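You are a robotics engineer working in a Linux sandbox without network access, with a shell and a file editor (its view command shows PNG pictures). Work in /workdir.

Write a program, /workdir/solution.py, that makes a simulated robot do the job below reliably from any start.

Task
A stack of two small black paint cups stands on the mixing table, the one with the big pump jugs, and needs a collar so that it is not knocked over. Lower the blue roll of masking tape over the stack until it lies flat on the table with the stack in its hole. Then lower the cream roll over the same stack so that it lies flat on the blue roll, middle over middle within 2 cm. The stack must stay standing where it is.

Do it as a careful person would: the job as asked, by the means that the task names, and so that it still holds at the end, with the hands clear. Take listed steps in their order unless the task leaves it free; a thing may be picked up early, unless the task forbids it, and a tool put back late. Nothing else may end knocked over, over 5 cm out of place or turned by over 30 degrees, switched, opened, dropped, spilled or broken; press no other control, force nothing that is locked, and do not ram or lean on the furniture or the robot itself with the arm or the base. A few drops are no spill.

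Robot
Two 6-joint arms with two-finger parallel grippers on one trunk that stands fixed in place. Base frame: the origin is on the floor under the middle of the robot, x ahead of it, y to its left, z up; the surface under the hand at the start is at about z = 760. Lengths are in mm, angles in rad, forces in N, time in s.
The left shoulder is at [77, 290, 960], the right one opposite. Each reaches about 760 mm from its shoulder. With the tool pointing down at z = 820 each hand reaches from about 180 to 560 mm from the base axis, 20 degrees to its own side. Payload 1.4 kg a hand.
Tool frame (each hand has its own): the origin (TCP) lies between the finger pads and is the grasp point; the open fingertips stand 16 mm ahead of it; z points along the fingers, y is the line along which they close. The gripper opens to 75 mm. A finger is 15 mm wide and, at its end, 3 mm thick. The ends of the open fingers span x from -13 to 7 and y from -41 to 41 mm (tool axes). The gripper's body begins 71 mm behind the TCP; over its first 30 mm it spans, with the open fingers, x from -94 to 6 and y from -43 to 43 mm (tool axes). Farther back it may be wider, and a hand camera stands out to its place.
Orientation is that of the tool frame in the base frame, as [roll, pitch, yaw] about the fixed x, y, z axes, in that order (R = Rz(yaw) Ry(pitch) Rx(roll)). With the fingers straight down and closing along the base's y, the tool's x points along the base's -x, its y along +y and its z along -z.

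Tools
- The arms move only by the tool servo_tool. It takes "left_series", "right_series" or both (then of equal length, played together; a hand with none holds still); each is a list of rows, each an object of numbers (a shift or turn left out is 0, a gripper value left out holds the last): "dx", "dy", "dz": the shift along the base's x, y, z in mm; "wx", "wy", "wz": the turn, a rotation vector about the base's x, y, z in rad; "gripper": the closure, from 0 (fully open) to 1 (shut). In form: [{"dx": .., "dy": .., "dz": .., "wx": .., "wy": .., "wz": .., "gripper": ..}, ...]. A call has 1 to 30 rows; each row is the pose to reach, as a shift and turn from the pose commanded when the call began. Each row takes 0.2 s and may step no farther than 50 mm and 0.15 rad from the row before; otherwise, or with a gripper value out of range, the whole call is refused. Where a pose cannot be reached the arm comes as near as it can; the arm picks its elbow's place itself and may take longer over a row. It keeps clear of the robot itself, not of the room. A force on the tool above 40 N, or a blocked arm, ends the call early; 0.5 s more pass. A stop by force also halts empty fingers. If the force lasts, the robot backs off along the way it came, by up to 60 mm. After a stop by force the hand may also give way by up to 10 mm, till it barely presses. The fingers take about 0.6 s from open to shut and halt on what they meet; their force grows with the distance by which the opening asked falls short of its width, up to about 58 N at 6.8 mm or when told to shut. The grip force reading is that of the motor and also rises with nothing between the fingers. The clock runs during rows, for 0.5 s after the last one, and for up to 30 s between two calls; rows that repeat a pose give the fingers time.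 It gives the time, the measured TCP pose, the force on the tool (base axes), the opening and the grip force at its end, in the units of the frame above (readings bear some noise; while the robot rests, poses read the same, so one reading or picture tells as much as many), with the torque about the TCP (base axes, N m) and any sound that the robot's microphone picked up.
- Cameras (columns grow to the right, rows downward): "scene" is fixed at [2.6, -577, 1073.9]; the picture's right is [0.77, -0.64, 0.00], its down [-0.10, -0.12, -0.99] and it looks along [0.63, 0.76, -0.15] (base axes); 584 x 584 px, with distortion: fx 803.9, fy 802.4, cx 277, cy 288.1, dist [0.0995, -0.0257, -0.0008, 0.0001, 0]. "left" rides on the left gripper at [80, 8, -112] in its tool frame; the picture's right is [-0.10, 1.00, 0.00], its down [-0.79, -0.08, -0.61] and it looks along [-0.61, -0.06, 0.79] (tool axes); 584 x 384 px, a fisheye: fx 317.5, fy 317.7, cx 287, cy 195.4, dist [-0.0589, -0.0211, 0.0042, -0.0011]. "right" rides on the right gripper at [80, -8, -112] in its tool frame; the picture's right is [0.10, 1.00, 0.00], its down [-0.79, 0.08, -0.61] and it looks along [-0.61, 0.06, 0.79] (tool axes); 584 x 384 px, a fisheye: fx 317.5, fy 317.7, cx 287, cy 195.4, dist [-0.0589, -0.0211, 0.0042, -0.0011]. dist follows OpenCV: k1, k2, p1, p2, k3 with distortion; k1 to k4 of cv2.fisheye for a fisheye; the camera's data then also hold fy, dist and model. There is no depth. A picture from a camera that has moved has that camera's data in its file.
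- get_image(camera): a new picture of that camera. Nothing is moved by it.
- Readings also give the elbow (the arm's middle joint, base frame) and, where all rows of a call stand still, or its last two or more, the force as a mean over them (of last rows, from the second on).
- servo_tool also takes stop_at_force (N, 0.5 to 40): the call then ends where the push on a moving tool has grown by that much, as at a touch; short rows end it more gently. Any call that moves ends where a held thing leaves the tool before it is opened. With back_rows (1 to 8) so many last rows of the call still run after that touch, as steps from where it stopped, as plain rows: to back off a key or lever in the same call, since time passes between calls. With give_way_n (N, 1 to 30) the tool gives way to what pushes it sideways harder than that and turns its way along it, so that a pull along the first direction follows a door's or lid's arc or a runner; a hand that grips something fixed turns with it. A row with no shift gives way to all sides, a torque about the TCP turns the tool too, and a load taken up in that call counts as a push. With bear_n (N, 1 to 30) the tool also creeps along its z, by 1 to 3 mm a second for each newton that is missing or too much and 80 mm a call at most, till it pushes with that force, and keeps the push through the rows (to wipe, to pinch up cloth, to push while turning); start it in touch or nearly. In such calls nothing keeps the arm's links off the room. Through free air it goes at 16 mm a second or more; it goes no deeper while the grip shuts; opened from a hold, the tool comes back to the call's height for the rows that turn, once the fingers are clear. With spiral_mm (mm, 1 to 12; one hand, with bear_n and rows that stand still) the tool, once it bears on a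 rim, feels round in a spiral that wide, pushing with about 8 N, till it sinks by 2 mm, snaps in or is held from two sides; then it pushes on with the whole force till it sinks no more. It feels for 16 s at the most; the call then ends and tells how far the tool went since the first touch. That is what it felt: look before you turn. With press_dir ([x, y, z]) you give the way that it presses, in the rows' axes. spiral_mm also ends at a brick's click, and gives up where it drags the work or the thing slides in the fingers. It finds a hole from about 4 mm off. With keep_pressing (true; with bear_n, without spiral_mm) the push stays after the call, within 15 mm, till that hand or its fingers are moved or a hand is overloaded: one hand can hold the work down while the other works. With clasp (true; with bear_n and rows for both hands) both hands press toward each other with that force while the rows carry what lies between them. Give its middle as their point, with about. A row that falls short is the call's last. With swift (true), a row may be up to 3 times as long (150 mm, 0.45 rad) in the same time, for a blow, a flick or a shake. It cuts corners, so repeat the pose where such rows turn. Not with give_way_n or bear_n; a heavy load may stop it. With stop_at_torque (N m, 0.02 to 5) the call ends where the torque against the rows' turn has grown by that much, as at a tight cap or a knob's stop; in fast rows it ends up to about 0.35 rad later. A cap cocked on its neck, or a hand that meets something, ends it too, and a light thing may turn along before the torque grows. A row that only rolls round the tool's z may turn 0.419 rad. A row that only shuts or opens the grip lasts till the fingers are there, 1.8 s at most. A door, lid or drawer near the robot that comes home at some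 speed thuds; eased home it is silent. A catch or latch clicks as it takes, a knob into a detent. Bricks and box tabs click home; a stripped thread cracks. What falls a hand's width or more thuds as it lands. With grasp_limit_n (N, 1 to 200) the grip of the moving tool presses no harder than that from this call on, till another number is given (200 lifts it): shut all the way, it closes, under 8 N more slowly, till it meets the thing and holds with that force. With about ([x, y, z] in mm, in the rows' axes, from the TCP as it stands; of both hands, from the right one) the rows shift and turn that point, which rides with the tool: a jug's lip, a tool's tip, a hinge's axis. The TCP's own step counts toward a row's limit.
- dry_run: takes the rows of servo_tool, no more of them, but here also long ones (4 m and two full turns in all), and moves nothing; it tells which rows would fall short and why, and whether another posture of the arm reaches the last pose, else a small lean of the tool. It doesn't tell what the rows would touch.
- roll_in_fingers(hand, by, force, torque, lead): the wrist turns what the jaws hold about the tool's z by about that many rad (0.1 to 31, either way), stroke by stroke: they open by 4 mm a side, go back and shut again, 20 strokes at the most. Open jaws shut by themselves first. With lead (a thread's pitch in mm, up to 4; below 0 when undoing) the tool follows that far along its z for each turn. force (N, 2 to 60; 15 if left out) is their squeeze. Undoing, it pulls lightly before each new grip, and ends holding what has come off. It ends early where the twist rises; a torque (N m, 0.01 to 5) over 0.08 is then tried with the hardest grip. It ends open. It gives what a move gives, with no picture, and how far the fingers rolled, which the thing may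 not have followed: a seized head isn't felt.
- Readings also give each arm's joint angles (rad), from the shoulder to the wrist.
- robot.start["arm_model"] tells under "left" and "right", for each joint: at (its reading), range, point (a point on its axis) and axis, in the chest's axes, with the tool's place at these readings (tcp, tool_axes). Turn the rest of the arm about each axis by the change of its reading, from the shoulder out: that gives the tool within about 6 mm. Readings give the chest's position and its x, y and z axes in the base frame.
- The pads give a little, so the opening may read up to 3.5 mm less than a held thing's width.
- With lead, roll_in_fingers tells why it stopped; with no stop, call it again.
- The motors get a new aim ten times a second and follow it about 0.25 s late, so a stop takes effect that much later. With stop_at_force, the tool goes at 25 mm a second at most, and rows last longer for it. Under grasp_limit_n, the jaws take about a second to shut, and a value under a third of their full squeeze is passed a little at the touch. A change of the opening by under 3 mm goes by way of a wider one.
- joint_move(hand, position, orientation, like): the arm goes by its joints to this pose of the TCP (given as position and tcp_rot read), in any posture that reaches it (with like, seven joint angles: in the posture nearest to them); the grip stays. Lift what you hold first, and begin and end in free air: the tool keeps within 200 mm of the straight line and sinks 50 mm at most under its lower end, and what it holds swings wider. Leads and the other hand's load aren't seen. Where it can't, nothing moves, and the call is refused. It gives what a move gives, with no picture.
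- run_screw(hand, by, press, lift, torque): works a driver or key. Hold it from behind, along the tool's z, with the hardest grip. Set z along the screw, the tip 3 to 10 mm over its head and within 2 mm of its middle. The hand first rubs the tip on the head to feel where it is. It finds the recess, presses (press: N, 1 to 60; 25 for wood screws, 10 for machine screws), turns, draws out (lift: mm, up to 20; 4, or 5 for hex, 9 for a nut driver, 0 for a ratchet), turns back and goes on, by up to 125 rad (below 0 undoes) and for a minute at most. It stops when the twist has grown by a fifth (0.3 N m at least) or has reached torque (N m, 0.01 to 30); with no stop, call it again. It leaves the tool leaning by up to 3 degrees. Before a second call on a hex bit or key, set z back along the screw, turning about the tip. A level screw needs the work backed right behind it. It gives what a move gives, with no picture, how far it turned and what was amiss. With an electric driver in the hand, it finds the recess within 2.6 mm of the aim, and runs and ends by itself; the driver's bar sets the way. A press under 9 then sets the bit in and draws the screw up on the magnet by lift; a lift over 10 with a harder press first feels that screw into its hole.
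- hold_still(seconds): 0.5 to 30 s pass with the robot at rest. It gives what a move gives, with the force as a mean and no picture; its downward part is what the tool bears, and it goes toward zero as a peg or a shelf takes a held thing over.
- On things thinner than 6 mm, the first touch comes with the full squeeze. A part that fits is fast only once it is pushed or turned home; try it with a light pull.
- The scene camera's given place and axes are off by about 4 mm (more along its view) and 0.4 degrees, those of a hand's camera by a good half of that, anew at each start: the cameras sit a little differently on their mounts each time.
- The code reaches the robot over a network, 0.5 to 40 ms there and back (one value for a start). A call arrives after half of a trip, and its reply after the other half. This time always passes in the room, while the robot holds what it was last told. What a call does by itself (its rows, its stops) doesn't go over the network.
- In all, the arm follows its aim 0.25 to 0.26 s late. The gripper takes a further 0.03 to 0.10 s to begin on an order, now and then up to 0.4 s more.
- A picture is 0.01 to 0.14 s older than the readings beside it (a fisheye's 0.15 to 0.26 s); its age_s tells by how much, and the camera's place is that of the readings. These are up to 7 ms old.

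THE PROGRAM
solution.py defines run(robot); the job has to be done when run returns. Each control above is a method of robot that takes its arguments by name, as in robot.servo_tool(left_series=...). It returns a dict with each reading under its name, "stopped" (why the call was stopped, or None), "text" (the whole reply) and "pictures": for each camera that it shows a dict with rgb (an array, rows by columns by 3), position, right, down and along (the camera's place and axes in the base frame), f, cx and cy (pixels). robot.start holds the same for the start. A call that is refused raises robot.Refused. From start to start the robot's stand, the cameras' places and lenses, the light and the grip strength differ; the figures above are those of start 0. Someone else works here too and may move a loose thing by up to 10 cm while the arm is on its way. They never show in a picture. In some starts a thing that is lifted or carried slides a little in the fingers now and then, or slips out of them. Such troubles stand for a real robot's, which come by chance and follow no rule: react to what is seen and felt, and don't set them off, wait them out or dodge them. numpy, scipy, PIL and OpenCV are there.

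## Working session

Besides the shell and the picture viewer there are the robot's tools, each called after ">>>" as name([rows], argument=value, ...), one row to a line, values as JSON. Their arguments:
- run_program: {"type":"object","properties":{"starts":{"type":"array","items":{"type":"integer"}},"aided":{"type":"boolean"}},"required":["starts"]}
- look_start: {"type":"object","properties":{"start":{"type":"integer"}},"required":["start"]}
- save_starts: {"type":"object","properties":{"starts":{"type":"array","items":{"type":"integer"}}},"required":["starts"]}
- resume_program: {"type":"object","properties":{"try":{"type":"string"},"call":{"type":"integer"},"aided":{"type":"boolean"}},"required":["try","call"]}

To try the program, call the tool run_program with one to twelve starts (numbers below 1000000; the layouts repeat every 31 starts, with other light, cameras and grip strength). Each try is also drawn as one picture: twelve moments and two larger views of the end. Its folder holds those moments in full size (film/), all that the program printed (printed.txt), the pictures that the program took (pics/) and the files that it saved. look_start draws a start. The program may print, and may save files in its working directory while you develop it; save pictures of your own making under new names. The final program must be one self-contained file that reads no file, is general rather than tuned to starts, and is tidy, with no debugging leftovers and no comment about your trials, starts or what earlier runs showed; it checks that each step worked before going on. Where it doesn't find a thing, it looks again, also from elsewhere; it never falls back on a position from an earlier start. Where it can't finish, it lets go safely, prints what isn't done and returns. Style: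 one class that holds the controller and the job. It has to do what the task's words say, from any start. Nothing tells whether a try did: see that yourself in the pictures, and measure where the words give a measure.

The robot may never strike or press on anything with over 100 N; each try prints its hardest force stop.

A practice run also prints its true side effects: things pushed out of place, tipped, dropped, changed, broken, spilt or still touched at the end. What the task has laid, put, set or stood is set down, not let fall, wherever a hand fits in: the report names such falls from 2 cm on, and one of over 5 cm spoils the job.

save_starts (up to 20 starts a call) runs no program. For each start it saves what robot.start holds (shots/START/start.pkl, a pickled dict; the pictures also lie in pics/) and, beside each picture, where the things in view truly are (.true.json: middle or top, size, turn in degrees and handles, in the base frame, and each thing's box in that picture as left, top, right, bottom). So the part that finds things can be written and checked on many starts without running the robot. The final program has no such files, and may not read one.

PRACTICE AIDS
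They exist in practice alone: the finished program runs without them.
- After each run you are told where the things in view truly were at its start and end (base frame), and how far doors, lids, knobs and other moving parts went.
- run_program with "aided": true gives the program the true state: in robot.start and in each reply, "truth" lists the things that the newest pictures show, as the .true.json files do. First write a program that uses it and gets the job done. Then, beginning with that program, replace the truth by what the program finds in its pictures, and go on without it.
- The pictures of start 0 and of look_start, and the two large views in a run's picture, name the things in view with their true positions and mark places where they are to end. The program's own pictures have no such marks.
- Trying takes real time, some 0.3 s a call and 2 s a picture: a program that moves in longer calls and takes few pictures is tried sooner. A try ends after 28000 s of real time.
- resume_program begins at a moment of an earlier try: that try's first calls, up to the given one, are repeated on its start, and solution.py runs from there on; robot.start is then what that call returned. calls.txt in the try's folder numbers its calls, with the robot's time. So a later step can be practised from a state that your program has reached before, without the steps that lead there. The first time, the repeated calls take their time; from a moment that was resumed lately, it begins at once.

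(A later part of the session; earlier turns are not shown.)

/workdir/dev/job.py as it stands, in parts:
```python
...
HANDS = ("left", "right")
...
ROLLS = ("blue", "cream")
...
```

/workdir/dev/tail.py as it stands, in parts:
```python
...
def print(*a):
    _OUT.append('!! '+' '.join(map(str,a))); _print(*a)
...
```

```bash
cd /workdir && cat > dev/t14.py <<'E'
import sys; sys.path.insert(0,'dev')
from job import *
import pickle
for run in sys.argv[1:]:
    L=pickle.load(open(run+'/log.pkl','rb')); L=[e for e in L if e['kind'] in('servo_tool','get_image')]
    for i,e in enumerate(L):
        if e['kind']!='servo_tool': continue
        for h in HANDS:
            rows=e['kw'].get(h+'_series')
            if rows and rows[-1].get('gripper')==1:
                r=e['reply']; pl=L[i-1]; T=pl['tools'][h]; roll=min(ROLLS,key=lambda k:norm(pl['places'][k][:3,3]-T[:3,3])); rel=inv(T)@pl['places'][roll]
                def tr(r,near):
                    c=[x for x in r.get('truth',[]) if x['name']=='masking tape']
                    x=min(c,key=lambda x:norm(np.array(x['centre'])-near)); return np.array(x['centre']),x['tilt']
                c,_=tr(r,pl['places'][roll][:3,3]); s=f"{run[9:]} {e['n']} {roll[0]}{h[0]} w{r[h+'_grip_width']} f{r[h+'_gripper_force']} rel{np.round(rel[:3,3])} t0={r['t']} at {c} ->"
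                for g in L[i+1:i+8]:
                    if g['kind']!='servo_tool': continue
                    q=g['reply']; c,t=tr(q,c); s+=f" (+{q['t']-r['t']:.1f}s w{q[h+'_grip_width']} {c.astype(int)}{'t%d'%t if t else ''})"
                    if q[h+'_grip_width']<10 or q['t']-r['t']>3: 
                        if q[h+'_grip_width']<10 or 'dx' in g['kw'][h+'_series'][-1] and abs(g['kw'][h+'_series'][-1]['dx'])>30: break
                print(s)
E
python3 dev/t14.py runs/016_start7 runs/016_start8 runs/017_start1[5678] runs/017_start9 | cut -c1-260
```

```text
start7 15 br w17.9 f53.6 rel[ 12. -47.  26.] t0=32.7 at [542. -57. 789.] -> (+1.9s w0.0 [530 -57 788])
start7 37 br w17.8 f53.8 rel[ 12. -47.  26.] t0=67.3 at [532. -56. 789.] -> (+1.9s w0.0 [526 -57 788])
start7 59 br w16.2 f53.6 rel[ 13. -46.  26.] t0=104.2 at [528. -55. 789.] -> (+1.9s w16.2 [522 -59 820]t3) (+3.3s w16.2 [526 -56 840]t3) (+7.6s w16.2 [570  60 788])
start7 109 cl w15.5 f53.8 rel[11. 45. 26.] t0=182.0 at [577.  58. 789.] -> (+1.9s w15.5 [568  61 814]t3) (+3.2s w15.5 [577  56 856]t2) (+7.3s w15.0 [442 -71 828]t1)
start8 15 br w18.4 f55.7 rel[ 11. -47.  25.] t0=32.5 at [539.  -5. 789.] -> (+1.9s w18.4 [532 -11 817]t3) (+3.2s w18.4 [538  -6 847]t2) (+7.9s w0.0 [481 -61 785]t13)
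start8 40 br w17.1 f55.7 rel[  8. -45.  24.] t0=78.4 at [480. -59. 785.] -> (+1.9s w17.1 [474 -64 823]t11) (+3.0s w17.1 [479 -60 843]t11) (+6.4s w16.2 [ 419 -179  847]t3)
start8 94 cl w16.5 f56.0 rel[10. 46. 25.] t0=158.3 at [571. 108. 789.] -> (+1.9s w16.5 [561 112 815]t3) (+3.2s w16.5 [569 109 844]t3) (+6.8s w15.8 [439 -20 836]t1)
start15 15 br w15.5 f54.1 rel[ 11. -47.  26.] t0=33.8 at [591.  -6. 789.] -> (+2.0s w15.5 [583 -11 814]t3) (+3.3s w15.5 [591  -5 861]t1) (+7.1s w15.5 [620 110 788])
start15 65 cl w18.2 f53.1 rel[12. 46. 25.] t0=113.1 at [621. 106. 789.] -> (+1.9s w18.2 [612 109 814]t3) (+3.3s w18.1 [620 106 851]t2) (+7.2s w18.1 [484 -22 835]t2)
start16 15 bl w18.2 f54.5 rel[10. 48. 25.] t0=34.8 at [535. -58. 788.] -> (+1.9s w0.0 [528 -52 788])
start16 37 bl w18.0 f55.2 rel[10. 47. 25.] t0=74.2 at [523. -51. 789.] -> (+1.9s w18.0 [516 -44 817]t3) (+3.2s w18.0 [522 -50 853]t2) (+5.6s w18.0 [442 -72 838]t3)
start16 87 cl w18.3 f54.8 rel[11. 46. 26.] t0=143.4 at [566.  61. 789.] -> (+1.9s w18.6 [557  66 817]t3) (+3.3s w18.6 [563  63 848]t3) (+7.2s w18.6 [446 -67 839]t2)
start17 15 bl w16.2 f59.9 rel[11. 46. 26.] t0=32.3 at [539. -16. 789.] -> (+1.9s w16.2 [531 -11 814]t3) (+3.2s w0.0 [528 -20 788])
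start17 36 bl w17.8 f60.0 rel[ 9. 47. 23.] t0=67.4 at [525. -24. 789.] -> (+1.9s w0.0 [513 -22 788])
start17 58 bl w18.4 f59.8 rel[11. 48. 25.] t0=101.5 at [512. -26. 789.] -> (+1.9s w18.2 [506 -22 818]t3) (+3.2s w18.2 [511 -27 845]t3) (+5.3s w18.2 [449 -29 838]t3)
start17 108 cl w16.4 f59.9 rel[ 7. 46. 25.] t0=167.9 at [571. 106. 789.] -> (+1.9s w16.4 [562 110 820]t3) (+3.2s w15.6 [571 105 850]t2) (+7.1s w15.6 [443 -16 838]t3)
start18 15 bl w17.0 f57.1 rel[14. 47. 25.] t0=34.3 at [590.  -8. 789.] -> (+1.9s w17.0 [580  -2 810]t3) (+3.5s w0.0 [584 -46 788])
start18 36 br w15.8 f57.1 rel[ 12. -47.  25.] t0=75.0 at [584. -44. 789.] -> (+2.4s w0.1 [576 -48 788])
start18 57 br w18.0 f57.2 rel[ 12. -45.  26.] t0=113.0 at [577. -48. 789.] -> (+2.0s w0.0 [569 -51 788])
start18 78 br w17.6 f57.1 rel[  8. -46.  25.] t0=150.2 at [569. -52. 789.] -> (+2.0s w16.8 [561 -57 818]t3) (+3.3s w16.8 [568 -53 850]t2) (+5.7s w16.8 [505 -92 841]t3)
start18 129 cl w18.1 f57.0 rel[12. 46. 24.] t0=226.0 at [617. 112. 789.] -> (+2.0s w18.1 [606 117 816]t3) (+3.3s w18.1 [617 112 857]t2) (+7.3s w18.1 [477 -13 835]t2)
start9 15 bl w18.0 f50.2 rel[14. 46. 25.] t0=34.1 at [589.  -8. 789.] -> (+1.9s w18.0 [581  -4 815]t3) (+3.2s w18.0 [589  -9 853]t1) (+6.1s w18.0 [493 -25 835]t2)
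start9 65 cl w18.3 f49.4 rel[13. 47. 26.] t0=109.4 at [619. 111. 789.] -> (+1.9s w18.2 [611 114 816]t3) (+3.2s w18.2 [619 111 851]t2) (+7.3s w18.2 [485 -15 836]t2)
```

```bash
cd /workdir && cat dev/build.sh && wc -l dev/part1.py dev/part2.py dev/tail.py && cat dev/part1.py
```

```text
#!/bin/bash
cd /workdir; cat dev/part1.py dev/part2.py > dev/job.py
if [ "$1" = final ]; then cp dev/job.py solution.py; else cat dev/job.py dev/tail.py > solution.py; fi
python3 -c "import ast;ast.parse(open('solution.py').read())"
  417 dev/part1.py
  554 dev/part2.py
   56 dev/tail.py
 1027 total
"""Collar a stack of two paint cups with the blue, then the cream roll of masking tape.

Each roll is pinched by its wall with a hand that leans back, which adds reach and keeps the
thick part of the inner finger away from the cups. The outlines of the rolls and of the stack
are fitted in the pictures, and one Kalman filter keeps their poses together with the errors of
the hands' readings. The roll goes down in short steps under the eye of the hand that holds it.

Lengths are in mm and angles in rad. A pose is a 4x4 matrix; a thing's frame lies in the middle
of its underside, with z along its axis.
"""
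import itertools
from types import SimpleNamespace

import cv2
import numpy as np
from numpy.linalg import inv, norm
from scipy.spatial.transform import Rotation

DEG = np.pi / 180
UP = np.array([0.0, 0.0, 1.0])
HANDS = ("left", "right")
OTHER_HAND = {"left": "right", "right": "left"}
ROLLS = ("blue", "cream")
THINGS = ROLLS + ("stack", "pot")

TABLE_Z = 760.0
ROLL_RADIUS, CORE_RADIUS, HOLE_RADIUS, ROLL_HEIGHT = 56.0, 41.0, 38.0, 25.0
FOOT_RADIUS, CUP_FLARE, CUP_HEIGHT = 19.2, 0.25, 25.0
LID_RADIUS, RIM_HEIGHT, SKIRT_RADIUS, SKIRT_HEIGHT = 27.6, 22.4, 26.0, 17.8
STACK_HEIGHT = 50.0
POT_RADIUS, POT_HEIGHT = 42.7, 110.0
# Radius and height of the room that each thing takes; the pot's includes its brushes.
BULK = {"blue": (56, 25), "cream": (56, 25), "stack": (29, 50), "pot": (65, 225)}
# Where a roll or the pot, and where the stack, is looked for: ranges of x and y.
WORK_AREA = ((220.0, 740.0), (-380.0, 260.0))
STACK_AREA = ((250.0, 620.0), (-330.0, 260.0))

# What a fit may be off by: across the view (mm), along it (share of the distance), in tilt.
FIT_ERRORS = {"blue": (0.2, 0.004, 0.5 * DEG), "cream": (0.2, 0.004, 0.5 * DEG),
              "stack": (0.3, 0.015, 2.5 * DEG), "pot": (4.0, 0.05, 4 * DEG)}
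# The share of a thing's visible outline that has to match where it is expected, and elsewhere.
LEAST_SUPPORT, NEW_SUPPORT = 0.56, 0.64

GRIP_OPENING = 46.0
GRIP_DEPTH = 15.0
# Height of a carried roll's underside, and how far the loaded hand hangs under its aim.
CARRY_Z = TABLE_Z + STACK_HEIGHT + 20
SAG = 8.0
# Places (x, y, z, heading, lean) for the left hand to look from; mirrored for the right one.
PARKING = (290, 330, 1000, -45 * DEG, 40 * DEG)
LOOKOUTS = ((330, 150, 1000, -25 * DEG, 25 * DEG), (420, 280, 1010, -45 * DEG, 25 * DEG),
            (270, 200, 1000, -70 * DEG, 15 * DEG), (360, 280, 1020, 5 * DEG, 25 * DEG))
# Stops on the way to a grip: (ahead, aside, up) from it.
APPROACH = ((-70.0, 0.0, 100.0), (0.0, 0.0, 45.0))
# Offsets of a held roll from the stack's axis: (ahead, toward the fingers). From the first one
# the hand's camera sees the whole stack; the others make room for the finger in the hole.
VIEWING_OFFSET = np.array([-25.0, -88.0])
ENTRY_OFFSET = np.array([-0.5, 1.5])
SEAT_OFFSET = np.array([-1.5, 7.0])
# The cream roll goes as near to the blue one's middle as these limits allow.
CREAM_OFFSETS = ((-4.0, 2.5), (3.0, 6.0))
# Balls (x, y, z, radius) in the tool frame that stand for the fingers, gripper and camera.
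HAND_BALLS = np.array(
    [(x, side * y, z, radius) for side in (1, -1) for x, y, z, radius in
     ((0, 25, 12, 8), (-8, 28, -8, 14), (0, 35, -50, 16), (-45, 35, -45, 16), (-88, 35, -60, 16))]
    + [(80, 0, -112, 28), (-44, 0, -130, 55), (-44, 0, -220, 65)], float)

# Colour cues: weights on the relative change of red, green and blue across an edge, scaled so
# that a clear edge gives about 1. Relative changes don't depend on brightness or colour cast.
YELLOWER = np.array([0.5, 0.5, -1.0])
DARKER = np.full(3, -1 / 3)
CREAMIER = np.array([-0.5, 1.5, -1.0])
BROWNER = np.array([1.0, -0.3, -1.0])
TAPE_CUES = {"blue": [-YELLOWER / 0.25], "cream": [CREAMIER / 0.05]}
CORE_CUES = {"blue": [YELLOWER / 0.25], "cream": [BROWNER / 0.08]}
FLOOR_CUES = [-YELLOWER / 0.06]
POT_CUES = [np.array([-1.0, 0.6, 0.4]) / 0.07]
BLACK_CUES = [DARKER / 0.25]
SKIRT_CUES = [-DARKER / 0.2]
CUP_CUES = [DARKER / 0.12, YELLOWER / 0.25, -YELLOWER / 0.15]


# ---------------------------------------------------------------------------------- geometry

def unit(vector):
    return vector / norm(vector, axis=-1, keepdims=True)


def pose_of(position, rotation=np.eye(3)):
    pose = np.eye(4)
    pose[:3, :3], pose[:3, 3] = rotation, position
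    return pose


def nudged(pose, change):
    """The pose after a shift and a turn (six numbers) in its own axes."""
    return pose @ pose_of(change[:3], Rotation.from_rotvec(change[3:]).as_matrix())


def shifted(pose, shift):
    return pose_of(pose[:3, 3] + shift, pose[:3, :3])


def difference(start, end):
    """Shift and rotation vector, in base axes, that lead from one pose to another."""
    turn = Rotation.from_matrix(end[:3, :3] @ start[:3, :3].T).as_rotvec()
    return np.r_[end[:3, 3] - start[:3, 3], turn]


def transform(pose, points):
    return points @ pose[:3, :3].T + pose[:3, 3]


def slant(pose):
    """Angle between a thing's axis and the vertical."""
    return np.arccos(np.clip(pose[2, 2], -1, 1))


def apart(one, other):
    """Level distance between two poses."""
    return norm(one[:2, 3] - other[:2, 3])


def nearest_between(start, end, point):
    """The spot on a straight way that lies nearest to a point."""
    way = end - start
    return start + way * np.clip((point - start) @ way / max(way @ way, 1e-9), 0, 1)


def inside_thing(name, points):
    """Which points, given in the thing's frame, lie in its material."""
    radius, z = np.hypot(points[..., 0], points[..., 1]), points[..., 2]
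    if name in ROLLS:
        return (z > 0) & (z < ROLL_HEIGHT) & (radius > HOLE_RADIUS) & (radius < ROLL_RADIUS)
    if name == "pot":
        return (z > 0) & (z < POT_HEIGHT) & (radius < POT_RADIUS)
    level = z % CUP_HEIGHT
    width = np.where(abs(level - RIM_HEIGHT) < 1.0, LID_RADIUS, FOOT_RADIUS + CUP_FLARE * level)
    lowest = CUP_HEIGHT if name == "top cup" else 0
    return (z > lowest) & (z < CUP_HEIGHT + RIM_HEIGHT) & (radius < width)


def inside_hand(points, opening, margin=2.0):
    """Which points, given in the tool frame, lie in the wedge-shaped fingers or the gripper."""
    x, out, back = points[..., 0], abs(points[..., 1]) - opening / 2, 16 - points[..., 2]
    thickness = 3 + 0.1 * back + 0.003 * back ** 2
    width = 8 + 0.7 * back + 0.018 * np.maximum(back - 30, 0) ** 2
    finger = ((back > -margin) & (back < 80) & (out > -margin) & (out < thickness + margin)
              & (x < 7 + margin) & (x > -width - margin))
    body = (back > 72) & (back < 260) & (abs(points[..., 1]) < 62) & (x > -96) & (x < 12)
    return finger | body


def level_axes(heading, axis=UP):
    """Columns: ahead along the heading, to its left, and the given axis."""
    left = unit(np.cross(axis, [np.cos(heading), np.sin(heading), 0.0]))
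    return np.column_stack([np.cross(left, axis), left, axis])


def tool_axes(heading, lean, axis=UP):
    """A tool that points down the axis, with its fingertips swung ahead by lean."""
    swing = Rotation.from_rotvec([0, -lean, 0]).as_matrix()
    return level_axes(heading, axis) @ swing @ np.diag([-1.0, 1.0, -1.0])


def grip_axes(grip):
    """Columns: ahead, from the roll's middle toward the fingers, and up."""
    return level_axes(grip.heading) * [1, grip.side, 1]


def grip_pose(roll, grip):
    """The tool pose that pinches a roll's wall on its left (side 1) or right (side -1)."""
    height = ROLL_HEIGHT - GRIP_DEPTH + 16 * np.cos(grip.lean) + 7 * np.sin(grip.lean)
    offset = level_axes(grip.heading, roll[:3, 2]) @ [-4.4, grip.side * 46.5, height]
    return pose_of(roll[:3, 3] + offset, tool_axes(grip.heading, grip.lean, roll[:3, 2]))


def lookout_pose(hand, x, y, z, heading, lean):
    side = 1 if hand == "left" else -1
    return pose_of([x, side * y, z], tool_axes(side * heading, lean))


# ------------------------------------------------------------------------------------ vision

def project(picture, points):
    """Pixels of points given in the camera's frame."""
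    x, y, z = points[..., 0], points[..., 1], points[..., 2]
    k = picture["dist"]
    if picture["model"] == "fisheye":
        off_axis = np.hypot(x, y) + 1e-9
        angle = np.arctan2(off_axis, z)
        scale = angle * np.polyval([k[3], k[2], k[1], k[0], 1], angle ** 2) / off_axis
        u, v = x * scale, y * scale
    else:
        x, y = x / np.maximum(z, 1), y / np.maximum(z, 1)
        square = x * x + y * y
        scale = np.polyval([k[4], k[1], k[0], 1], square)
        u = x * scale + 2 * k[2] * x * y + k[3] * (square + 2 * x * x)
        v = y * scale + 2 * k[3] * x * y + k[2] * (square + 2 * y * y)
    return np.stack([picture["cx"] + picture["f"] * u, picture["cy"] + picture["fy"] * v], -1)


def in_frame(picture, points, pixels):
    height, width = picture["rgb"].shape[:2]
    ahead = points[..., 2] > 0.55 * norm(points, axis=-1)
    return ahead & (pixels > 3).all(-1) & (pixels < [width - 4, height - 4]).all(-1)


def colours_at(image, pixels):
    pixels = np.clip(pixels, -1, 4000).astype(np.float32)
    return cv2.remap(image, pixels[..., 0], pixels[..., 1], cv2.INTER_LINEAR,
                     borderMode=cv2.BORDER_REPLICATE)


def edges_of(name, eye):
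    """The edges that a thing can show to an eye, all in the thing's frame.

    Each is (points, outward, along, free side, cues). The free side is 1 where the air lies
    outward of the edge, -1 where it lies inward, and 0 for a mere change of colour.
    """
    def radial(angles):
        return np.stack([np.cos(angles), np.sin(angles), 0 * angles], -1)

    def circle(radius, z):
        outward = radial(np.linspace(0, 2 * np.pi, int(1.7 * radius), endpoint=False))
        return radius * outward + z * UP, outward, np.cross(UP, outward)

    def near_arc(radius, z, half_angle):
        angles = np.linspace(-half_angle, half_angle, int(half_angle * radius / 1.8))
        outward = radial(np.arctan2(eye[1], eye[0]) + angles)
        return radius * outward + z * UP, outward, np.cross(UP, outward)

    def flanks(radius, flare, low, high):
        z = np.tile(np.linspace(low, high, 5), 2)
        radii = radius + flare * (z - low)
        cosine = np.clip((radii + flare * (eye[2] - z)) / max(norm(eye[:2]), 1), -1, 1)
        outward = radial(np.arctan2(eye[1], eye[0]) + np.repeat([1, -1], 5) * np.arccos(cosine))
        return radii[:, None] * outward + z[:, None] * UP, outward, UP + flare * outward

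    if name in ROLLS:
        outline = (circle(ROLL_RADIUS, ROLL_HEIGHT), circle(ROLL_RADIUS, 0),
                   flanks(ROLL_RADIUS, 0, 3, ROLL_HEIGHT - 3))
        return [edge + (1, TAPE_CUES[name]) for edge in outline] + [
            circle(CORE_RADIUS, ROLL_HEIGHT) + (0, CORE_CUES[name]),
            circle(HOLE_RADIUS, 0) + (-1, FLOOR_CUES)]
    if name == "pot":
        outline = [circle(POT_RADIUS, z) for z in (0, POT_HEIGHT)]
        outline += [flanks(POT_RADIUS, 0, z, z + 16) for z in range(6, 90, 20)]
        return [edge + (1, POT_CUES) for edge in outline]
    edges = [near_arc(FOOT_RADIUS, CUP_HEIGHT, 75 * DEG) + (0, BLACK_CUES),
             near_arc(SKIRT_RADIUS, CUP_HEIGHT + SKIRT_HEIGHT, 40 * DEG) + (0, SKIRT_CUES)]
    for foot in (0, CUP_HEIGHT) if name == "stack" else (CUP_HEIGHT,):
        edges += [circle(LID_RADIUS, foot + RIM_HEIGHT) + (1, CUP_CUES),
                  flanks(FOOT_RADIUS + 4 * CUP_FLARE, CUP_FLARE, foot + 4, foot + 16) + (1, CUP_CUES)]
    return edges


def visible_edges(view, name, pose, others):
    """Edge points of a thing that nothing known hides, and their share of its whole outline.

    The poses are in the camera's frame.
    """
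    eye = inv(pose)[:3, 3]
    near, far = np.r_[0.5:8:0.8, 8:110:3.0][:, None], np.r_[110:400:10.0][:, None]
    others = {other: inv(place) @ pose for other, place in others.items()
              if norm(nearest_between(np.zeros(3), pose[:3, 3], place[:3, 3]) - place[:3, 3]) < 170}
    found, whole = [], 0
    for points, outward, along, free, cues in edges_of(name, eye):
        probes = (points + (free * outward if free else 0.5 * (UP + outward)))[:, None]
        sight = unit(eye - probes)
        keep = ~inside_thing(name, probes + sight * near).any(1)
        if free:
            keep[keep] = ~inside_thing(name, probes[keep] - sight[keep] * near).any(1)
        whole += keep.sum()
        for other, relative in others.items():
            rays = probes[keep] + sight[keep] * (np.r_[near, far] if other == "pot" else near)
            keep[keep] = ~inside_thing(other, transform(relative, rays)).any(1)
        points, outward, along = points[keep], outward[keep], along[keep]
        seen = transform(pose, points)
        keep = in_frame(view.picture, seen, project(view.picture, seen))
        if view.opening is not None:
            depths = np.arange(70.0, 170.0, 2.0)
            rays = transform(view.mount, unit(seen)[:, None] * depths[:, None])
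            before = depths < norm(seen, axis=1)[:, None]
            keep &= ~(inside_hand(rays, view.opening) & before).any(1)
        if keep.any():
            found.append((points[keep], outward[keep], along[keep], np.array(cues)))
    return found, sum(len(edge[0]) for edge in found) / max(whole, 1)


def match_edge(view, pose, edge, span):
    """Look across an edge, up to span pixels, for its cue: pixels, normals and weights."""
    points, outward, along, cues = edge
    pixels = project(view.picture, transform(pose, points))
    tangent = project(view.picture, transform(pose, points + along)) - pixels
    away = project(view.picture, transform(pose, points + outward)) - pixels
    normals = unit(tangent[:, ::-1] * [-1, 1])
    normals *= np.where((normals * away).sum(1) < 0, -1, 1)[:, None]
    offsets = np.arange(-np.ceil(span) - 1.5, np.ceil(span) + 1.6, 0.5)
    lines = pixels[:, None] + normals[:, None] * offsets[None, :, None]
    colours = colours_at(view.sharp, lines)
    change = (colours[:, :-4] - colours[:, 4:]) / colours_at(view.smooth, lines[:, 2:-2])
    strength = (change @ cues.T).max(-1)
    before, middle, after = strength[:, :-2], strength[:, 1:-1], strength[:, 2:]
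    offsets = offsets[3:-3]
    peaks = np.where((middle >= before) & (middle > after), np.minimum(middle, 2), 0)
    best = np.arange(len(points)), (peaks * np.exp(-0.5 * (offsets / span) ** 2)).argmax(1)
    curvature = np.minimum(before[best] - 2 * middle[best] + after[best], -1e-6)
    offset = offsets[best[1]] + 0.25 * np.clip((before[best] - after[best]) / curvature, -1, 1)
    return pixels + normals * offset[:, None], normals, np.clip(peaks[best] - 0.3, 0, 1)


def fit_thing(view, name, guess, others, doubt):
    """Fit a thing's outline to a picture, from a guess of its pose in the camera's frame.

    doubt is the spread allowed to the guess: three shifts and two tilts. The result holds the
    pose, its covariance, the share of the outline in view and the share of that which matches.
    """
    per_mm = view.picture["f"] / norm(guess[:3, 3])
    change = np.zeros(5)

    def pose_at(values):
        return nudged(guess, np.r_[values, 0])

    def misses(values):
        pixels = project(view.picture, transform(pose_at(values), points))
        return ((pixels - targets) * normals).sum(1)

    first = np.clip(1.5 * doubt[0], 3, 9)
    for turn, reach in enumerate(np.geomspace(first, 1.2, 6)):
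        if turn in (0, 3):
            edges, share = visible_edges(view, name, pose_at(change), others)
            if share < 0.15:
                return None
            points = np.concatenate([edge[0] for edge in edges])
        span = max(2.0, reach * per_mm)
        matches = [match_edge(view, pose_at(change), edge, span) for edge in edges]
        targets, normals, weights = map(np.concatenate, zip(*matches))
        for _ in range(3):
            miss = misses(change)
            slopes = np.stack([(misses(change + step) - miss) / 1e-4
                               for step in 1e-4 * np.eye(5)], 1)
            trust = weights / (1 + (miss / (0.35 * span)) ** 2) / (0.5 * span) ** 2
            information = slopes.T @ (slopes * trust[:, None]) + np.diag(doubt ** -2.0)
            change -= np.linalg.solve(information, slopes.T @ (trust * miss) + change / doubt ** 2)
    support = np.mean((weights > 0.25) & (abs(misses(change)) < max(0.9, 0.7 * per_mm)))
    return SimpleNamespace(pose=pose_at(change), covariance=inv(information), share=share,
                           support=support)


def best_fit(fits, least_share):
    """The fit with the most support among those that show enough of the thing, or None."""
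    good = [fit for fit in fits if fit and fit.support > LEAST_SUPPORT and fit.share > least_share]
    return max(good, key=lambda fit: fit.support, default=None)


def contrast_pairs(name):
    """Pairs of spots (radius, angle from the side facing the eye, height) and their cue."""
    near, far = np.linspace(-60, 60, 5) * DEG, np.linspace(90, 270, 7) * DEG
    if name in ROLLS:
        tape, core = TAPE_CUES[name][0], CORE_CUES[name][0]
        return ([((49, a, 25), (65, a, 27), tape) for a in far]
                + [((56, a, 10), (63, a, -4), tape) for a in near]
                + [((38, a, 19), (49, a, 25), core / 2) for a in far[1:-1]]
                + [((38, a, 19), (49, a + np.pi, 25), core / 2) for a in far[1:-1]])
    if name == "pot":
        return ([((41, a, z), (52, np.copysign(np.pi / 2, a), z), POT_CUES[0] / 2)
                 for a in near[[0, 4]] for z in (20, 45, 70, 95)]
                + [((40, a, 10), (48, a, -5), POT_CUES[0] / 2) for a in near]
                + [((34, a, 108), (50, a, 116), POT_CUES[0] / 2) for a in far[1:-1]])
    dark = DARKER / 0.4
    if name == "top cup":
        return ([((20, a, 28), (24, a, 22), dark) for a in near]
                + [((21, a, 32), (28, a, 47), dark) for a in near[1:-1]])
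    return ([((21, a, 47), (38, a, 51), dark) for a in far]
            + [((21, a, z), (38, np.copysign(np.pi / 2, a), z), dark)
               for a in near[[0, 1, 3, 4]] for z in (8, 31)]
            + [((20, a, 7), (40, a, -2), dark) for a in near])


def likely_places(view, camera, name, area, heights, count):
    """The poses in an area at which the colours best suit an upright thing, best first."""
    grid = np.stack(np.meshgrid(np.arange(*area[0], 5.0), np.arange(*area[1], 5.0), [0.0]), -1)
    places = grid.reshape(-1, 3)
    toward = unit((camera[:3, 3] - places) * [1, 1, 0] + 1e-6)
    aside = np.cross(UP, toward)
    pairs = contrast_pairs(name)
    radius, angle, z = np.array([pair[:2] for pair in pairs], float).reshape(-1, 3).T
    spots = (places[:, None] + z[:, None] * UP + toward[:, None] * (radius * np.cos(angle))[:, None]
             + aside[:, None] * (radius * np.sin(angle))[:, None])
    cues = np.array([pair[2] for pair in pairs])
    scores = []
    for height in heights:
        seen = transform(inv(camera), spots + height * UP)
        pixels = project(view.picture, seen)
        shades = np.log(colours_at(view.sharp, pixels))
        shown = in_frame(view.picture, seen, pixels)
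        votes = np.clip(((shades[:, 0::2] - shades[:, 1::2]) * cues).sum(-1), -1, 1)
        scores.append((votes * (shown[:, 0::2] & shown[:, 1::2])).mean(1))
    score, level = np.max(scores, 0), np.argmax(scores, 0)
    best = []
    while len(best) < count and score.max() > 0.3:
        index = score.argmax()
        best.append(pose_of(places[index] + heights[level[index]] * UP))
        score[norm(places - places[index], axis=1) < 14] = 0
    return best


def make_view(picture, tool=None, opening=None):
    """A picture made ready for fitting; tool is the read pose of the hand that took it."""
    axes = np.array([picture["right"], picture["down"], picture["along"]]).T
    camera = pose_of(picture["position"], Rotation.from_matrix(axes).as_matrix())
    anchor = camera if tool is None else tool
    image = picture["rgb"].astype(np.float32) + 8
    return SimpleNamespace(picture=picture, anchor=anchor, mount=inv(anchor) @ camera,
                           opening=opening, sharp=cv2.GaussianBlur(image, (0, 0), 0.7),
                           smooth=cv2.GaussianBlur(image, (0, 0), 4.0))
```

```bash
cd /workdir && sed -n 1,420p dev/part2.py
```

```text
# --------------------------------------------------------------------------------------- job

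class CollarJob:
    """Finds the things, keeps track of them, and lays the two rolls round the stack."""

    def __init__(self, robot):
        self.robot = robot
        self.reading = robot.start
        self.arms = robot.start["arm_model"]
        self.aim = {hand: self.read_pose(hand) for hand in HANDS}
        self.parked = dict.fromkeys(HANDS, False)
        self.holder = {}
        # The filter holds a correction for each camera's carrier and a pose for each thing;
        # a held roll's pose is kept in the frame of its hand.
        names = HANDS + ("scene",) + THINGS
        self.slots = {name: slice(6 * index, 6 * index + 6) for index, name in enumerate(names)}
        self.covariance = np.zeros((6 * len(names), 6 * len(names)))
        self.poses = {}
        self.reset("scene", np.eye(4), [4, 4, 6], 0.4 * DEG)
        for hand in HANDS:
            self.reset(hand, np.eye(4), [6, 6, 6], 3 * DEG)

    # ------------------------------------------------------------------------------- tracking

    def reset(self, name, pose, shift, turn):
        slot = self.slots[name]
        self.poses[name] = pose
        self.covariance[slot, :] = self.covariance[:, slot] = 0
        self.loosen(name, shift, turn)

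    def loosen(self, name, shift, turn):
        slot = self.slots[name]
        self.covariance[slot, slot] += np.diag(np.r_[np.ones(3) * shift, np.ones(3) * turn] ** 2)

    def note_move(self, hand, went):
        """Play and give in the joints change a hand's error as it moves."""
        way, swing = norm(went[:3]), norm(went[3:])
        self.loosen(hand, min(0.4 + 0.03 * way + 3 * swing, 5),
                    min(0.12 + 0.004 * way + 1.5 * swing, 1.5) * DEG)

    def note_grasp(self, roll, hand):
        self.reset(roll, inv(self.tool(hand)) @ self.place(roll), 3, 3 * DEG)
        self.holder[roll] = hand

    def note_release(self, roll):
        """A roll that is let go stays about where it was; a lost one has to be found anew."""
        self.reset(roll, self.place(roll), 4, 3 * DEG)
        self.loosen("stack", [4, 4, 0], 0)
        if not self.holding(self.holder.pop(roll)):
            del self.poses[roll]

    def read_pose(self, hand):
        rotation = Rotation.from_euler("xyz", self.reading[f"{hand}_tcp_rot"]).as_matrix()
        return pose_of(self.reading[f"{hand}_position"], rotation)

    def opening(self, hand):
        return self.reading[f"{hand}_grip_width"]

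    def tool(self, hand):
        """Where the hand truly is."""
        return self.read_pose(hand) @ self.poses[hand]

    def place(self, name, poses=None):
        """Where a thing truly is."""
        poses = poses or self.poses
        hand = self.holder.get(name)
        return self.read_pose(hand) @ poses[hand] @ poses[name] if hand else poses[name]

    def camera(self, view, poses=None):
        return view.anchor @ (poses or self.poses)[view.name] @ view.mount

    def known(self, but=()):
        return [name for name in THINGS if name in self.poses and name not in but]

    def round_stack(self, roll):
        """Whether a roll has been let go with the stack's axis in its hole."""
        return (roll in self.poses and "stack" in self.poses and roll not in self.holder
                and apart(self.place(roll), self.place("stack")) < 25)

    def shape(self, name):
        """Inside a roll only the top cup shows, and it may sit off the lower one."""
        return "top cup" if name == "stack" and any(map(self.round_stack, ROLLS)) else name

    def changed_poses(self, change):
        return {name: nudged(pose, change[self.slots[name]]) if change[self.slots[name]].any()
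                else pose for name, pose in self.poses.items()}

    def mismatch(self, view, name, seen, change):
        """How the expected pose of a thing differs from a seen one, and the slopes of that."""
        def gap(values):
            poses = self.changed_poses(values)
            relative = inv(self.camera(view, poses) @ seen) @ self.place(name, poses)
            return np.r_[relative[:3, 3], -relative[1, 2], relative[0, 2]]

        now, slopes = gap(change), np.zeros((5, len(change)))
        for part in {view.name, name, self.holder.get(name, name)}:
            for index in range(len(change))[self.slots[part]]:
                slopes[:, index] = (gap(change + 1e-4 * np.eye(len(change))[index]) - now) / 1e-4
        return now, slopes

    def fuse(self, view, name, fit):
        """Take a fit into the filter, unless it lies too far from what was expected."""
        ray = fit.pose[:3, :3].T @ fit.pose[:3, 3]
        across, along, tilt = FIT_ERRORS[name]
        along += min(0.25 * norm(ray) / (view.picture["f"] * BULK[name][0] * fit.share ** 4), 0.1)
        noise = fit.covariance + np.diag([(across + 0.001 * norm(ray)) ** 2] * 3 + [tilt ** 2] * 2)
        noise[:3, :3] += np.outer(ray, ray) * along ** 2
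        change = np.zeros(len(self.covariance))
        for _ in range(3):
            gap, slopes = self.mismatch(view, name, fit.pose, change)
            surprise = slopes @ change - gap
            weight = inv(slopes @ self.covariance @ slopes.T + noise)
            gain = self.covariance @ slopes.T @ weight
            change = gain @ surprise
        if surprise @ weight @ surprise > 30:
            return False
        self.poses = self.changed_poses(change)
        self.covariance -= gain @ slopes @ self.covariance
        self.covariance = (self.covariance + self.covariance.T) / 2
        return True

    def adopt(self, view, name, fit):
        """Start a thing's track afresh from a fit, if that is a convincing one."""
        pose = self.camera(view) @ fit.pose
        crowded = any(apart(pose, self.place(other)) < 70 for other in self.known(but=[name]))
        if (fit.support < NEW_SUPPORT or fit.share < (0.5 if name in ROLLS else 0.7)
                or crowded and self.shape(name) in ("stack", "pot")):
            return False
        before = dict(self.poses), self.covariance.copy()
        if name in self.holder:
            self.reset(name, inv(self.tool(self.holder[name])) @ pose, 10, 10 * DEG)
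        elif name in ROLLS and slant(pose) > 9 * DEG:
            self.reset(name, pose, [60, 60, 15], 10 * DEG)
        else:
            z, spread, tilt = (TABLE_Z + 12, 12, 1.5) if name in ROLLS else (TABLE_Z, 1, 0.2)
            self.reset(name, pose_of([*pose[:2, 3], z]), [60, 60, spread], tilt * DEG)
        if self.fuse(view, name, fit):
            return True
        self.poses, self.covariance = before
        return False

    # -------------------------------------------------------------------------------- looking

    def take_view(self, camera):
        picture = self.robot.get_image(camera=camera)["pictures"][camera]
        view = (make_view(picture) if camera == "scene"
                else make_view(picture, self.read_pose(camera), self.opening(camera)))
        view.name = camera
        return view

    def fits(self, view, name, guesses, doubt):
        """Fit a thing from each of several guesses of its true pose."""
        to_camera = inv(self.camera(view))
        others = {other: to_camera @ self.place(other) for other in self.known(but=[name])}
        return [fit_thing(view, self.shape(name), to_camera @ guess, others, np.array(doubt))
                for guess in guesses]

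    def follow(self, view, name):
        """Fit a known thing where it is expected."""
        place = self.place(name)
        expected = inv(self.camera(view)) @ place
        slopes = self.mismatch(view, name, expected, np.zeros(len(self.covariance)))[1]
        spread = np.sqrt(np.diag(slopes @ self.covariance @ slopes.T))
        doubt = 2 * spread + [1.5, 1.5, 1.5, 1 * DEG, 1 * DEG]
        doubt[:2] = reach = doubt[:2].max()
        if reach < 8:
            least_share = 0.45 if name == "stack" else 0.3
            return best_fit(self.fits(view, name, [place], doubt), least_share)
        area = place[:2, 3:] + 1.5 * reach * np.array([-1, 1])
        heights = place[2, 3] + doubt[2] * np.array([-1, 0, 1])
        guesses = likely_places(view, self.camera(view), self.shape(name), area, heights, 3)
        return best_fit(self.fits(view, name, [place] + guesses, doubt), 0.5)

    def search(self, view, name):
        """Fit a thing wherever the picture suggests it; a collared stack stays in its collar."""
        area = STACK_AREA if name == "stack" else WORK_AREA
        heights = TABLE_Z + np.array([-12, 10, 32] if name in ROLLS else [-15, 0, 15])
        if self.shape(name) == "top cup":
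            collar = self.place(next(filter(self.round_stack, ROLLS)))
            area, heights = collar[:2, 3:] + [-15, 16], [TABLE_Z]
        guesses = likely_places(view, self.camera(view), self.shape(name), area, heights, 5)
        return best_fit(self.fits(view, name, guesses, [12, 12, 8, 4 * DEG, 4 * DEG]), 0.5)

    def search_hand(self, view, roll):
        """Fit a held roll that may have slid or swung between the fingers."""
        tool = self.tool(self.holder[roll])
        guesses = [nudged(tool, np.r_[0, 0, slide + 12, 0, swing * DEG, 0])
                   @ pose_of([0, 0, -12]) @ self.poses[roll]
                   for slide in (0, 7) for swing in range(-36, 37, 9)]
        return best_fit(self.fits(view, roll, guesses, [5, 5, 5, 5 * DEG, 5 * DEG]), 0.4)

    def look(self, camera, wanted=()):
        """Take a picture and return the things seen in it.

        A wanted thing, or the roll in the camera's own hand, is also searched for where it is
        not clearly at its expected place.
        """
        view, seen = self.take_view(camera), set()
        for name in self.known():
            self.loosen(name, *((0.5, 0.5 * DEG) if name in self.holder else (0.2, 0.02 * DEG)))
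        for name in sorted(THINGS, key=lambda name: (name in wanted, name not in self.holder)):
            own = self.holder.get(name) == camera
            sought = own or name in wanted and name not in self.holder
            fit = self.follow(view, name) if name in self.poses else None
            if fit and (fit.support > 0.75 or not sought) and self.fuse(view, name, fit):
                seen.add(name)
            elif sought:
                found = self.search_hand(view, name) if own else self.search(view, name)
                if not fit or found and found.support > fit.support + 0.05:
                    fit = found
                if fit and (name in self.poses and self.fuse(view, name, fit)
                            or self.adopt(view, name, fit)):
                    seen.add(name)
        return seen

    def survey(self, needed):
        """Look with all cameras, then from other places; returns what is still missing."""
        self.park(HANDS)
        missing = set(needed) | {"pot"}
        for camera in ("scene",) + HANDS:
            missing -= self.look(camera, set(needed) | missing)
        for lookout, hand in itertools.product(LOOKOUTS, HANDS):
            if missing - {"pot"}:
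                self.travel(hand, lookout_pose(hand, *lookout))
                missing -= self.look(hand, missing)
                self.park([hand])
        return missing - {"pot"}

    # --------------------------------------------------------------------------------- moving

    def servo(self, moves, opening=None, pace=22.0):
        """Shift and turn the aims of the hands smoothly; False where that was cut short."""
        count = max(max(norm(move[:3]) / pace, norm(move[3:]) / 0.06) for move in moves.values())
        count = int(np.clip(np.ceil(count), 2, 28))
        shares = np.r_[(1 - np.cos(np.pi * np.arange(1, count + 1) / count)) / 2, 1]
        extra = {} if opening is None else {"gripper": 1 - opening / 75}
        keys = ("dx", "dy", "dz", "wx", "wy", "wz")
        series = {f"{hand}_series": [dict(zip(keys, map(float, share * move)), **extra)
                                     for share in shares] for hand, move in moves.items()}
        before = {hand: self.read_pose(hand) for hand in HANDS}
        self.reading = self.robot.servo_tool(**series)
        done = not self.reading["stopped"] and "out of reach" not in self.reading["text"]
        for hand, move in moves.items():
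            turn = Rotation.from_rotvec(move[3:]).as_matrix()
            aim = pose_of(self.aim[hand][:3, 3] + move[:3], turn @ self.aim[hand][:3, :3])
            self.aim[hand] = aim if done else self.read_pose(hand)
            self.parked[hand] = False
            self.note_move(hand, difference(before[hand], self.read_pose(hand)))
        return done

    def travel(self, hand, target, opening=None, pace=22.0):
        """Aim the hand at a true pose; friction leaves it a few mm off."""
        move = difference(self.aim[hand], target @ inv(self.poses[hand]))
        return self.servo({hand: move}, opening, pace)

    def step(self, hand, gap, down):
        """Go down by so much and close most of the rest of a gap; friction forbids all of it."""
        move = gap * [0.7, 0.7, 0, 0.5, 0.5, 0.5]
        move[2] = -down
        return self.servo({hand: move}, pace=4.0)

    def set_opening(self, hand, opening):
        rows = [{"gripper": 1 - opening / 75}] * 4
        self.reading = self.robot.servo_tool(**{f"{hand}_series": rows})

    def rise(self, hand, height):
        """Go straight up till the TCP is at that height."""
        start = self.tool(hand)
        for _ in range(5):
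            gap = difference(self.tool(hand), shifted(start, (height - start[2, 3]) * UP))
            if gap[2] < 4:
                return True
            if not self.servo({hand: gap * [0.7, 0.7, 1, 0, 0, 0]}, pace=10.0):
                break
        return False

    def park(self, hands):
        """Take empty hands to their own sides, from where they overlook the table."""
        moves = {}
        for hand in hands:
            if not self.parked[hand]:
                self.rise(hand, TABLE_Z + 130)
                moves[hand] = difference(self.aim[hand], lookout_pose(hand, *PARKING))
        if moves:
            self.parked.update(dict.fromkeys(moves, self.servo(moves, GRIP_OPENING)))

    # ------------------------------------------------------------------------------- planning

    def bearing(self, hand, pose):
        """The direction from the arm's first joint to a pose."""
        x, y = pose[:2, 3] - self.arms[hand]["point"][0][:2]
        return np.arctan2(y, x)

    def reach_left(self, hand, tool):
        """How much farther the arm could stretch with the hand at a true pose."""
        base, shoulder, _, elbow, wrist = np.array(self.arms[hand]["point"][:5])
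        tool = shifted(tool @ inv(self.poses[hand]), -np.array(self.reading["chest position"]))
        centre = transform(tool, np.array([-44.0, 0.0, -166.5]))
        outward = unit(centre[:2] - base[:2])
        span = np.array([norm(centre[:2] - base[:2]) - norm(shoulder[:2] - base[:2]),
                         centre[2] - shoulder[2]])
        span -= 74 * unit(np.array([tool[:2, 2] @ outward, tool[2, 2]]))
        return norm(elbow - shoulder) + norm(wrist - elbow) - norm(span)

    def clearance(self, hand, tool, but):
        """The least gap between a hand at a true pose and the table, its things, the other hand."""
        centres, radii = transform(tool, HAND_BALLS[:, :3]), HAND_BALLS[:, 3]
        idle = transform(self.tool(OTHER_HAND[hand]), HAND_BALLS[:, :3])
        gaps = [(centres[:, 2] - radii - TABLE_Z)[HAND_BALLS[:, 2] < 0],
                (norm(centres[:, None] - idle, axis=2) - radii).min(1) - radii - 50]
        for name in self.known(but):
            place, (radius, height) = self.place(name)[:3, 3], BULK[name]
            beside = norm(centres[:, :2] - place[:2], axis=1) - radius
            gaps.append(np.maximum(beside, centres[:, 2] - place[2] - height) - radii)
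        return np.concatenate(gaps).min()

    def rate(self, hand, side, lean, pose, swing, but, shifts):
        """A way to hold a roll at a pose, with its cost in reach, room and comfort.

        The hand also has to get to the shifts, given as (ahead, toward the fingers, up).
        """
        grip = SimpleNamespace(hand=hand, side=side, lean=lean,
                               heading=self.bearing(hand, pose) + swing)
        tool = grip_pose(pose, grip)
        tools = [tool] + [shifted(tool, grip_axes(grip) @ shift) for shift in shifts]
        reach = min(self.reach_left(hand, tool) for tool in tools)
        room = min(self.clearance(hand, tool, but) for tool in tools)
        cost = (max(40 - reach, 0) ** 2 / 200 + max(22 - room, 0) ** 2 / 30
                + (swing / (25 * DEG)) ** 2 + ((lean - 31 * DEG) / (6 * DEG)) ** 2)
        grip.cost = cost if reach > 4 and room > 2 else np.inf
        return grip

    def plan_placing(self, roll, grip):
        """The best heading for laying a roll, held this way, round the stack."""
        seat, options = self.seat(roll), []
        height = CARRY_Z - seat[2, 3]
        for swing in range(-40, 41, 10):
            option = self.rate(grip.hand, grip.side, grip.lean, seat, swing * DEG,
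                               ROLLS + ("stack",), [(0, 0, height), (*VIEWING_OFFSET, height)])
            viewing = self.beside_seat(roll, option, VIEWING_OFFSET)[:2]
            option.cost += norm(viewing - self.place(roll)[:2, 3]) / 35
            if "pot" in self.poses:
                option.cost += max(125 - norm(viewing - self.place("pot")[:2, 3]), 0) ** 2 / 30
            options.append(option)
        return min(options, key=lambda option: option.cost)

    def plan_grip(self, roll):
        """The best hand, side, heading and lean for taking a roll to the stack, or None."""
        options = []
        for hand, side, lean in itertools.product(HANDS, (1, -1), np.arange(25, 47, 3) * DEG):
            grip = min((self.rate(hand, side, lean, self.place(roll), swing * DEG, [roll], APPROACH)
                        for swing in range(-60, 61, 10)), key=lambda option: option.cost)
            if np.isfinite(grip.cost):
                grip.cost += self.plan_placing(roll, grip).cost / 2
                options.append(grip)
        return min((grip for grip in options if np.isfinite(grip.cost)),
                   key=lambda grip: grip.cost, default=None)

    def seat(self, roll):
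        """The pose in which a roll lies at its height, centred on the stack."""
        return pose_of(self.place("stack")[:3, 3] + ROLLS.index(roll) * ROLL_HEIGHT * UP)

    def beside_seat(self, roll, grip, offset):
        return self.seat(roll)[:3, 3] + grip_axes(grip)[:, :2] @ offset

    def way_down(self, roll, grip):
        """Where to aim a roll: it starts down centred, then shifts to make room for the finger."""
        final = SEAT_OFFSET
        if roll == "cream":
            to_blue = (self.place("blue") - self.seat(roll))[:3, 3] @ grip_axes(grip)
            final = np.clip(to_blue[:2], *CREAM_OFFSETS)
        entered = TABLE_Z + STACK_HEIGHT - self.place(roll)[2, 3]
        share = np.interp(entered, (5, 25) if roll == "blue" else (-8, 8), (0, 1))
        return self.beside_seat(roll, grip, ENTRY_OFFSET + share * (final - ENTRY_OFFSET))

    def carrying_pose(self, roll, grip, position):
        """The true tool pose that holds the roll level at a position."""
        held = self.poses[roll]
        axes = tool_axes(grip.heading, grip.lean)
        axes = Rotation.align_vectors([UP], [axes @ held[:3, 2]])[0].as_matrix() @ axes
        return pose_of(position - axes @ held[:3, 3], axes)

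    # ------------------------------------------------------------------------------- handling

    def holding(self, hand):
        return 10 < self.opening(hand) < 28

    def pick(self, roll, grip):
        """Take a roll by its wall; False if it has gone from its place or was missed."""
        hand, planned = grip.hand, self.place(roll)

        def still_there():
            return roll in self.look(hand, [roll]) and apart(self.place(roll), planned) < 25

        for shift in APPROACH:
            target = shifted(grip_pose(self.place(roll), grip), grip_axes(grip) @ shift)
            if not self.travel(hand, target, GRIP_OPENING) or not still_there():
                return False
        for _ in range(12):
            gap = difference(self.tool(hand), grip_pose(self.place(roll), grip))
            lined_up = norm(gap[:2]) < 4
            if lined_up and -gap[2] < 2:
                break
            down = np.clip(-gap[2] - (0 if lined_up else GRIP_DEPTH + 8), 0, 18)
            if not self.step(hand, gap, down) or not still_there():
                return False
        else:
            return False
        self.set_opening(hand, 0)
        if not self.holding(hand):
            self.set_opening(hand, GRIP_OPENING)
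            return False
        self.note_grasp(roll, hand)
        return True

    def in_hand(self, roll, wanted=()):
        """Check by feel and sight that the roll is still held, and that the wanted things show."""
        hand = self.holder[roll]
```

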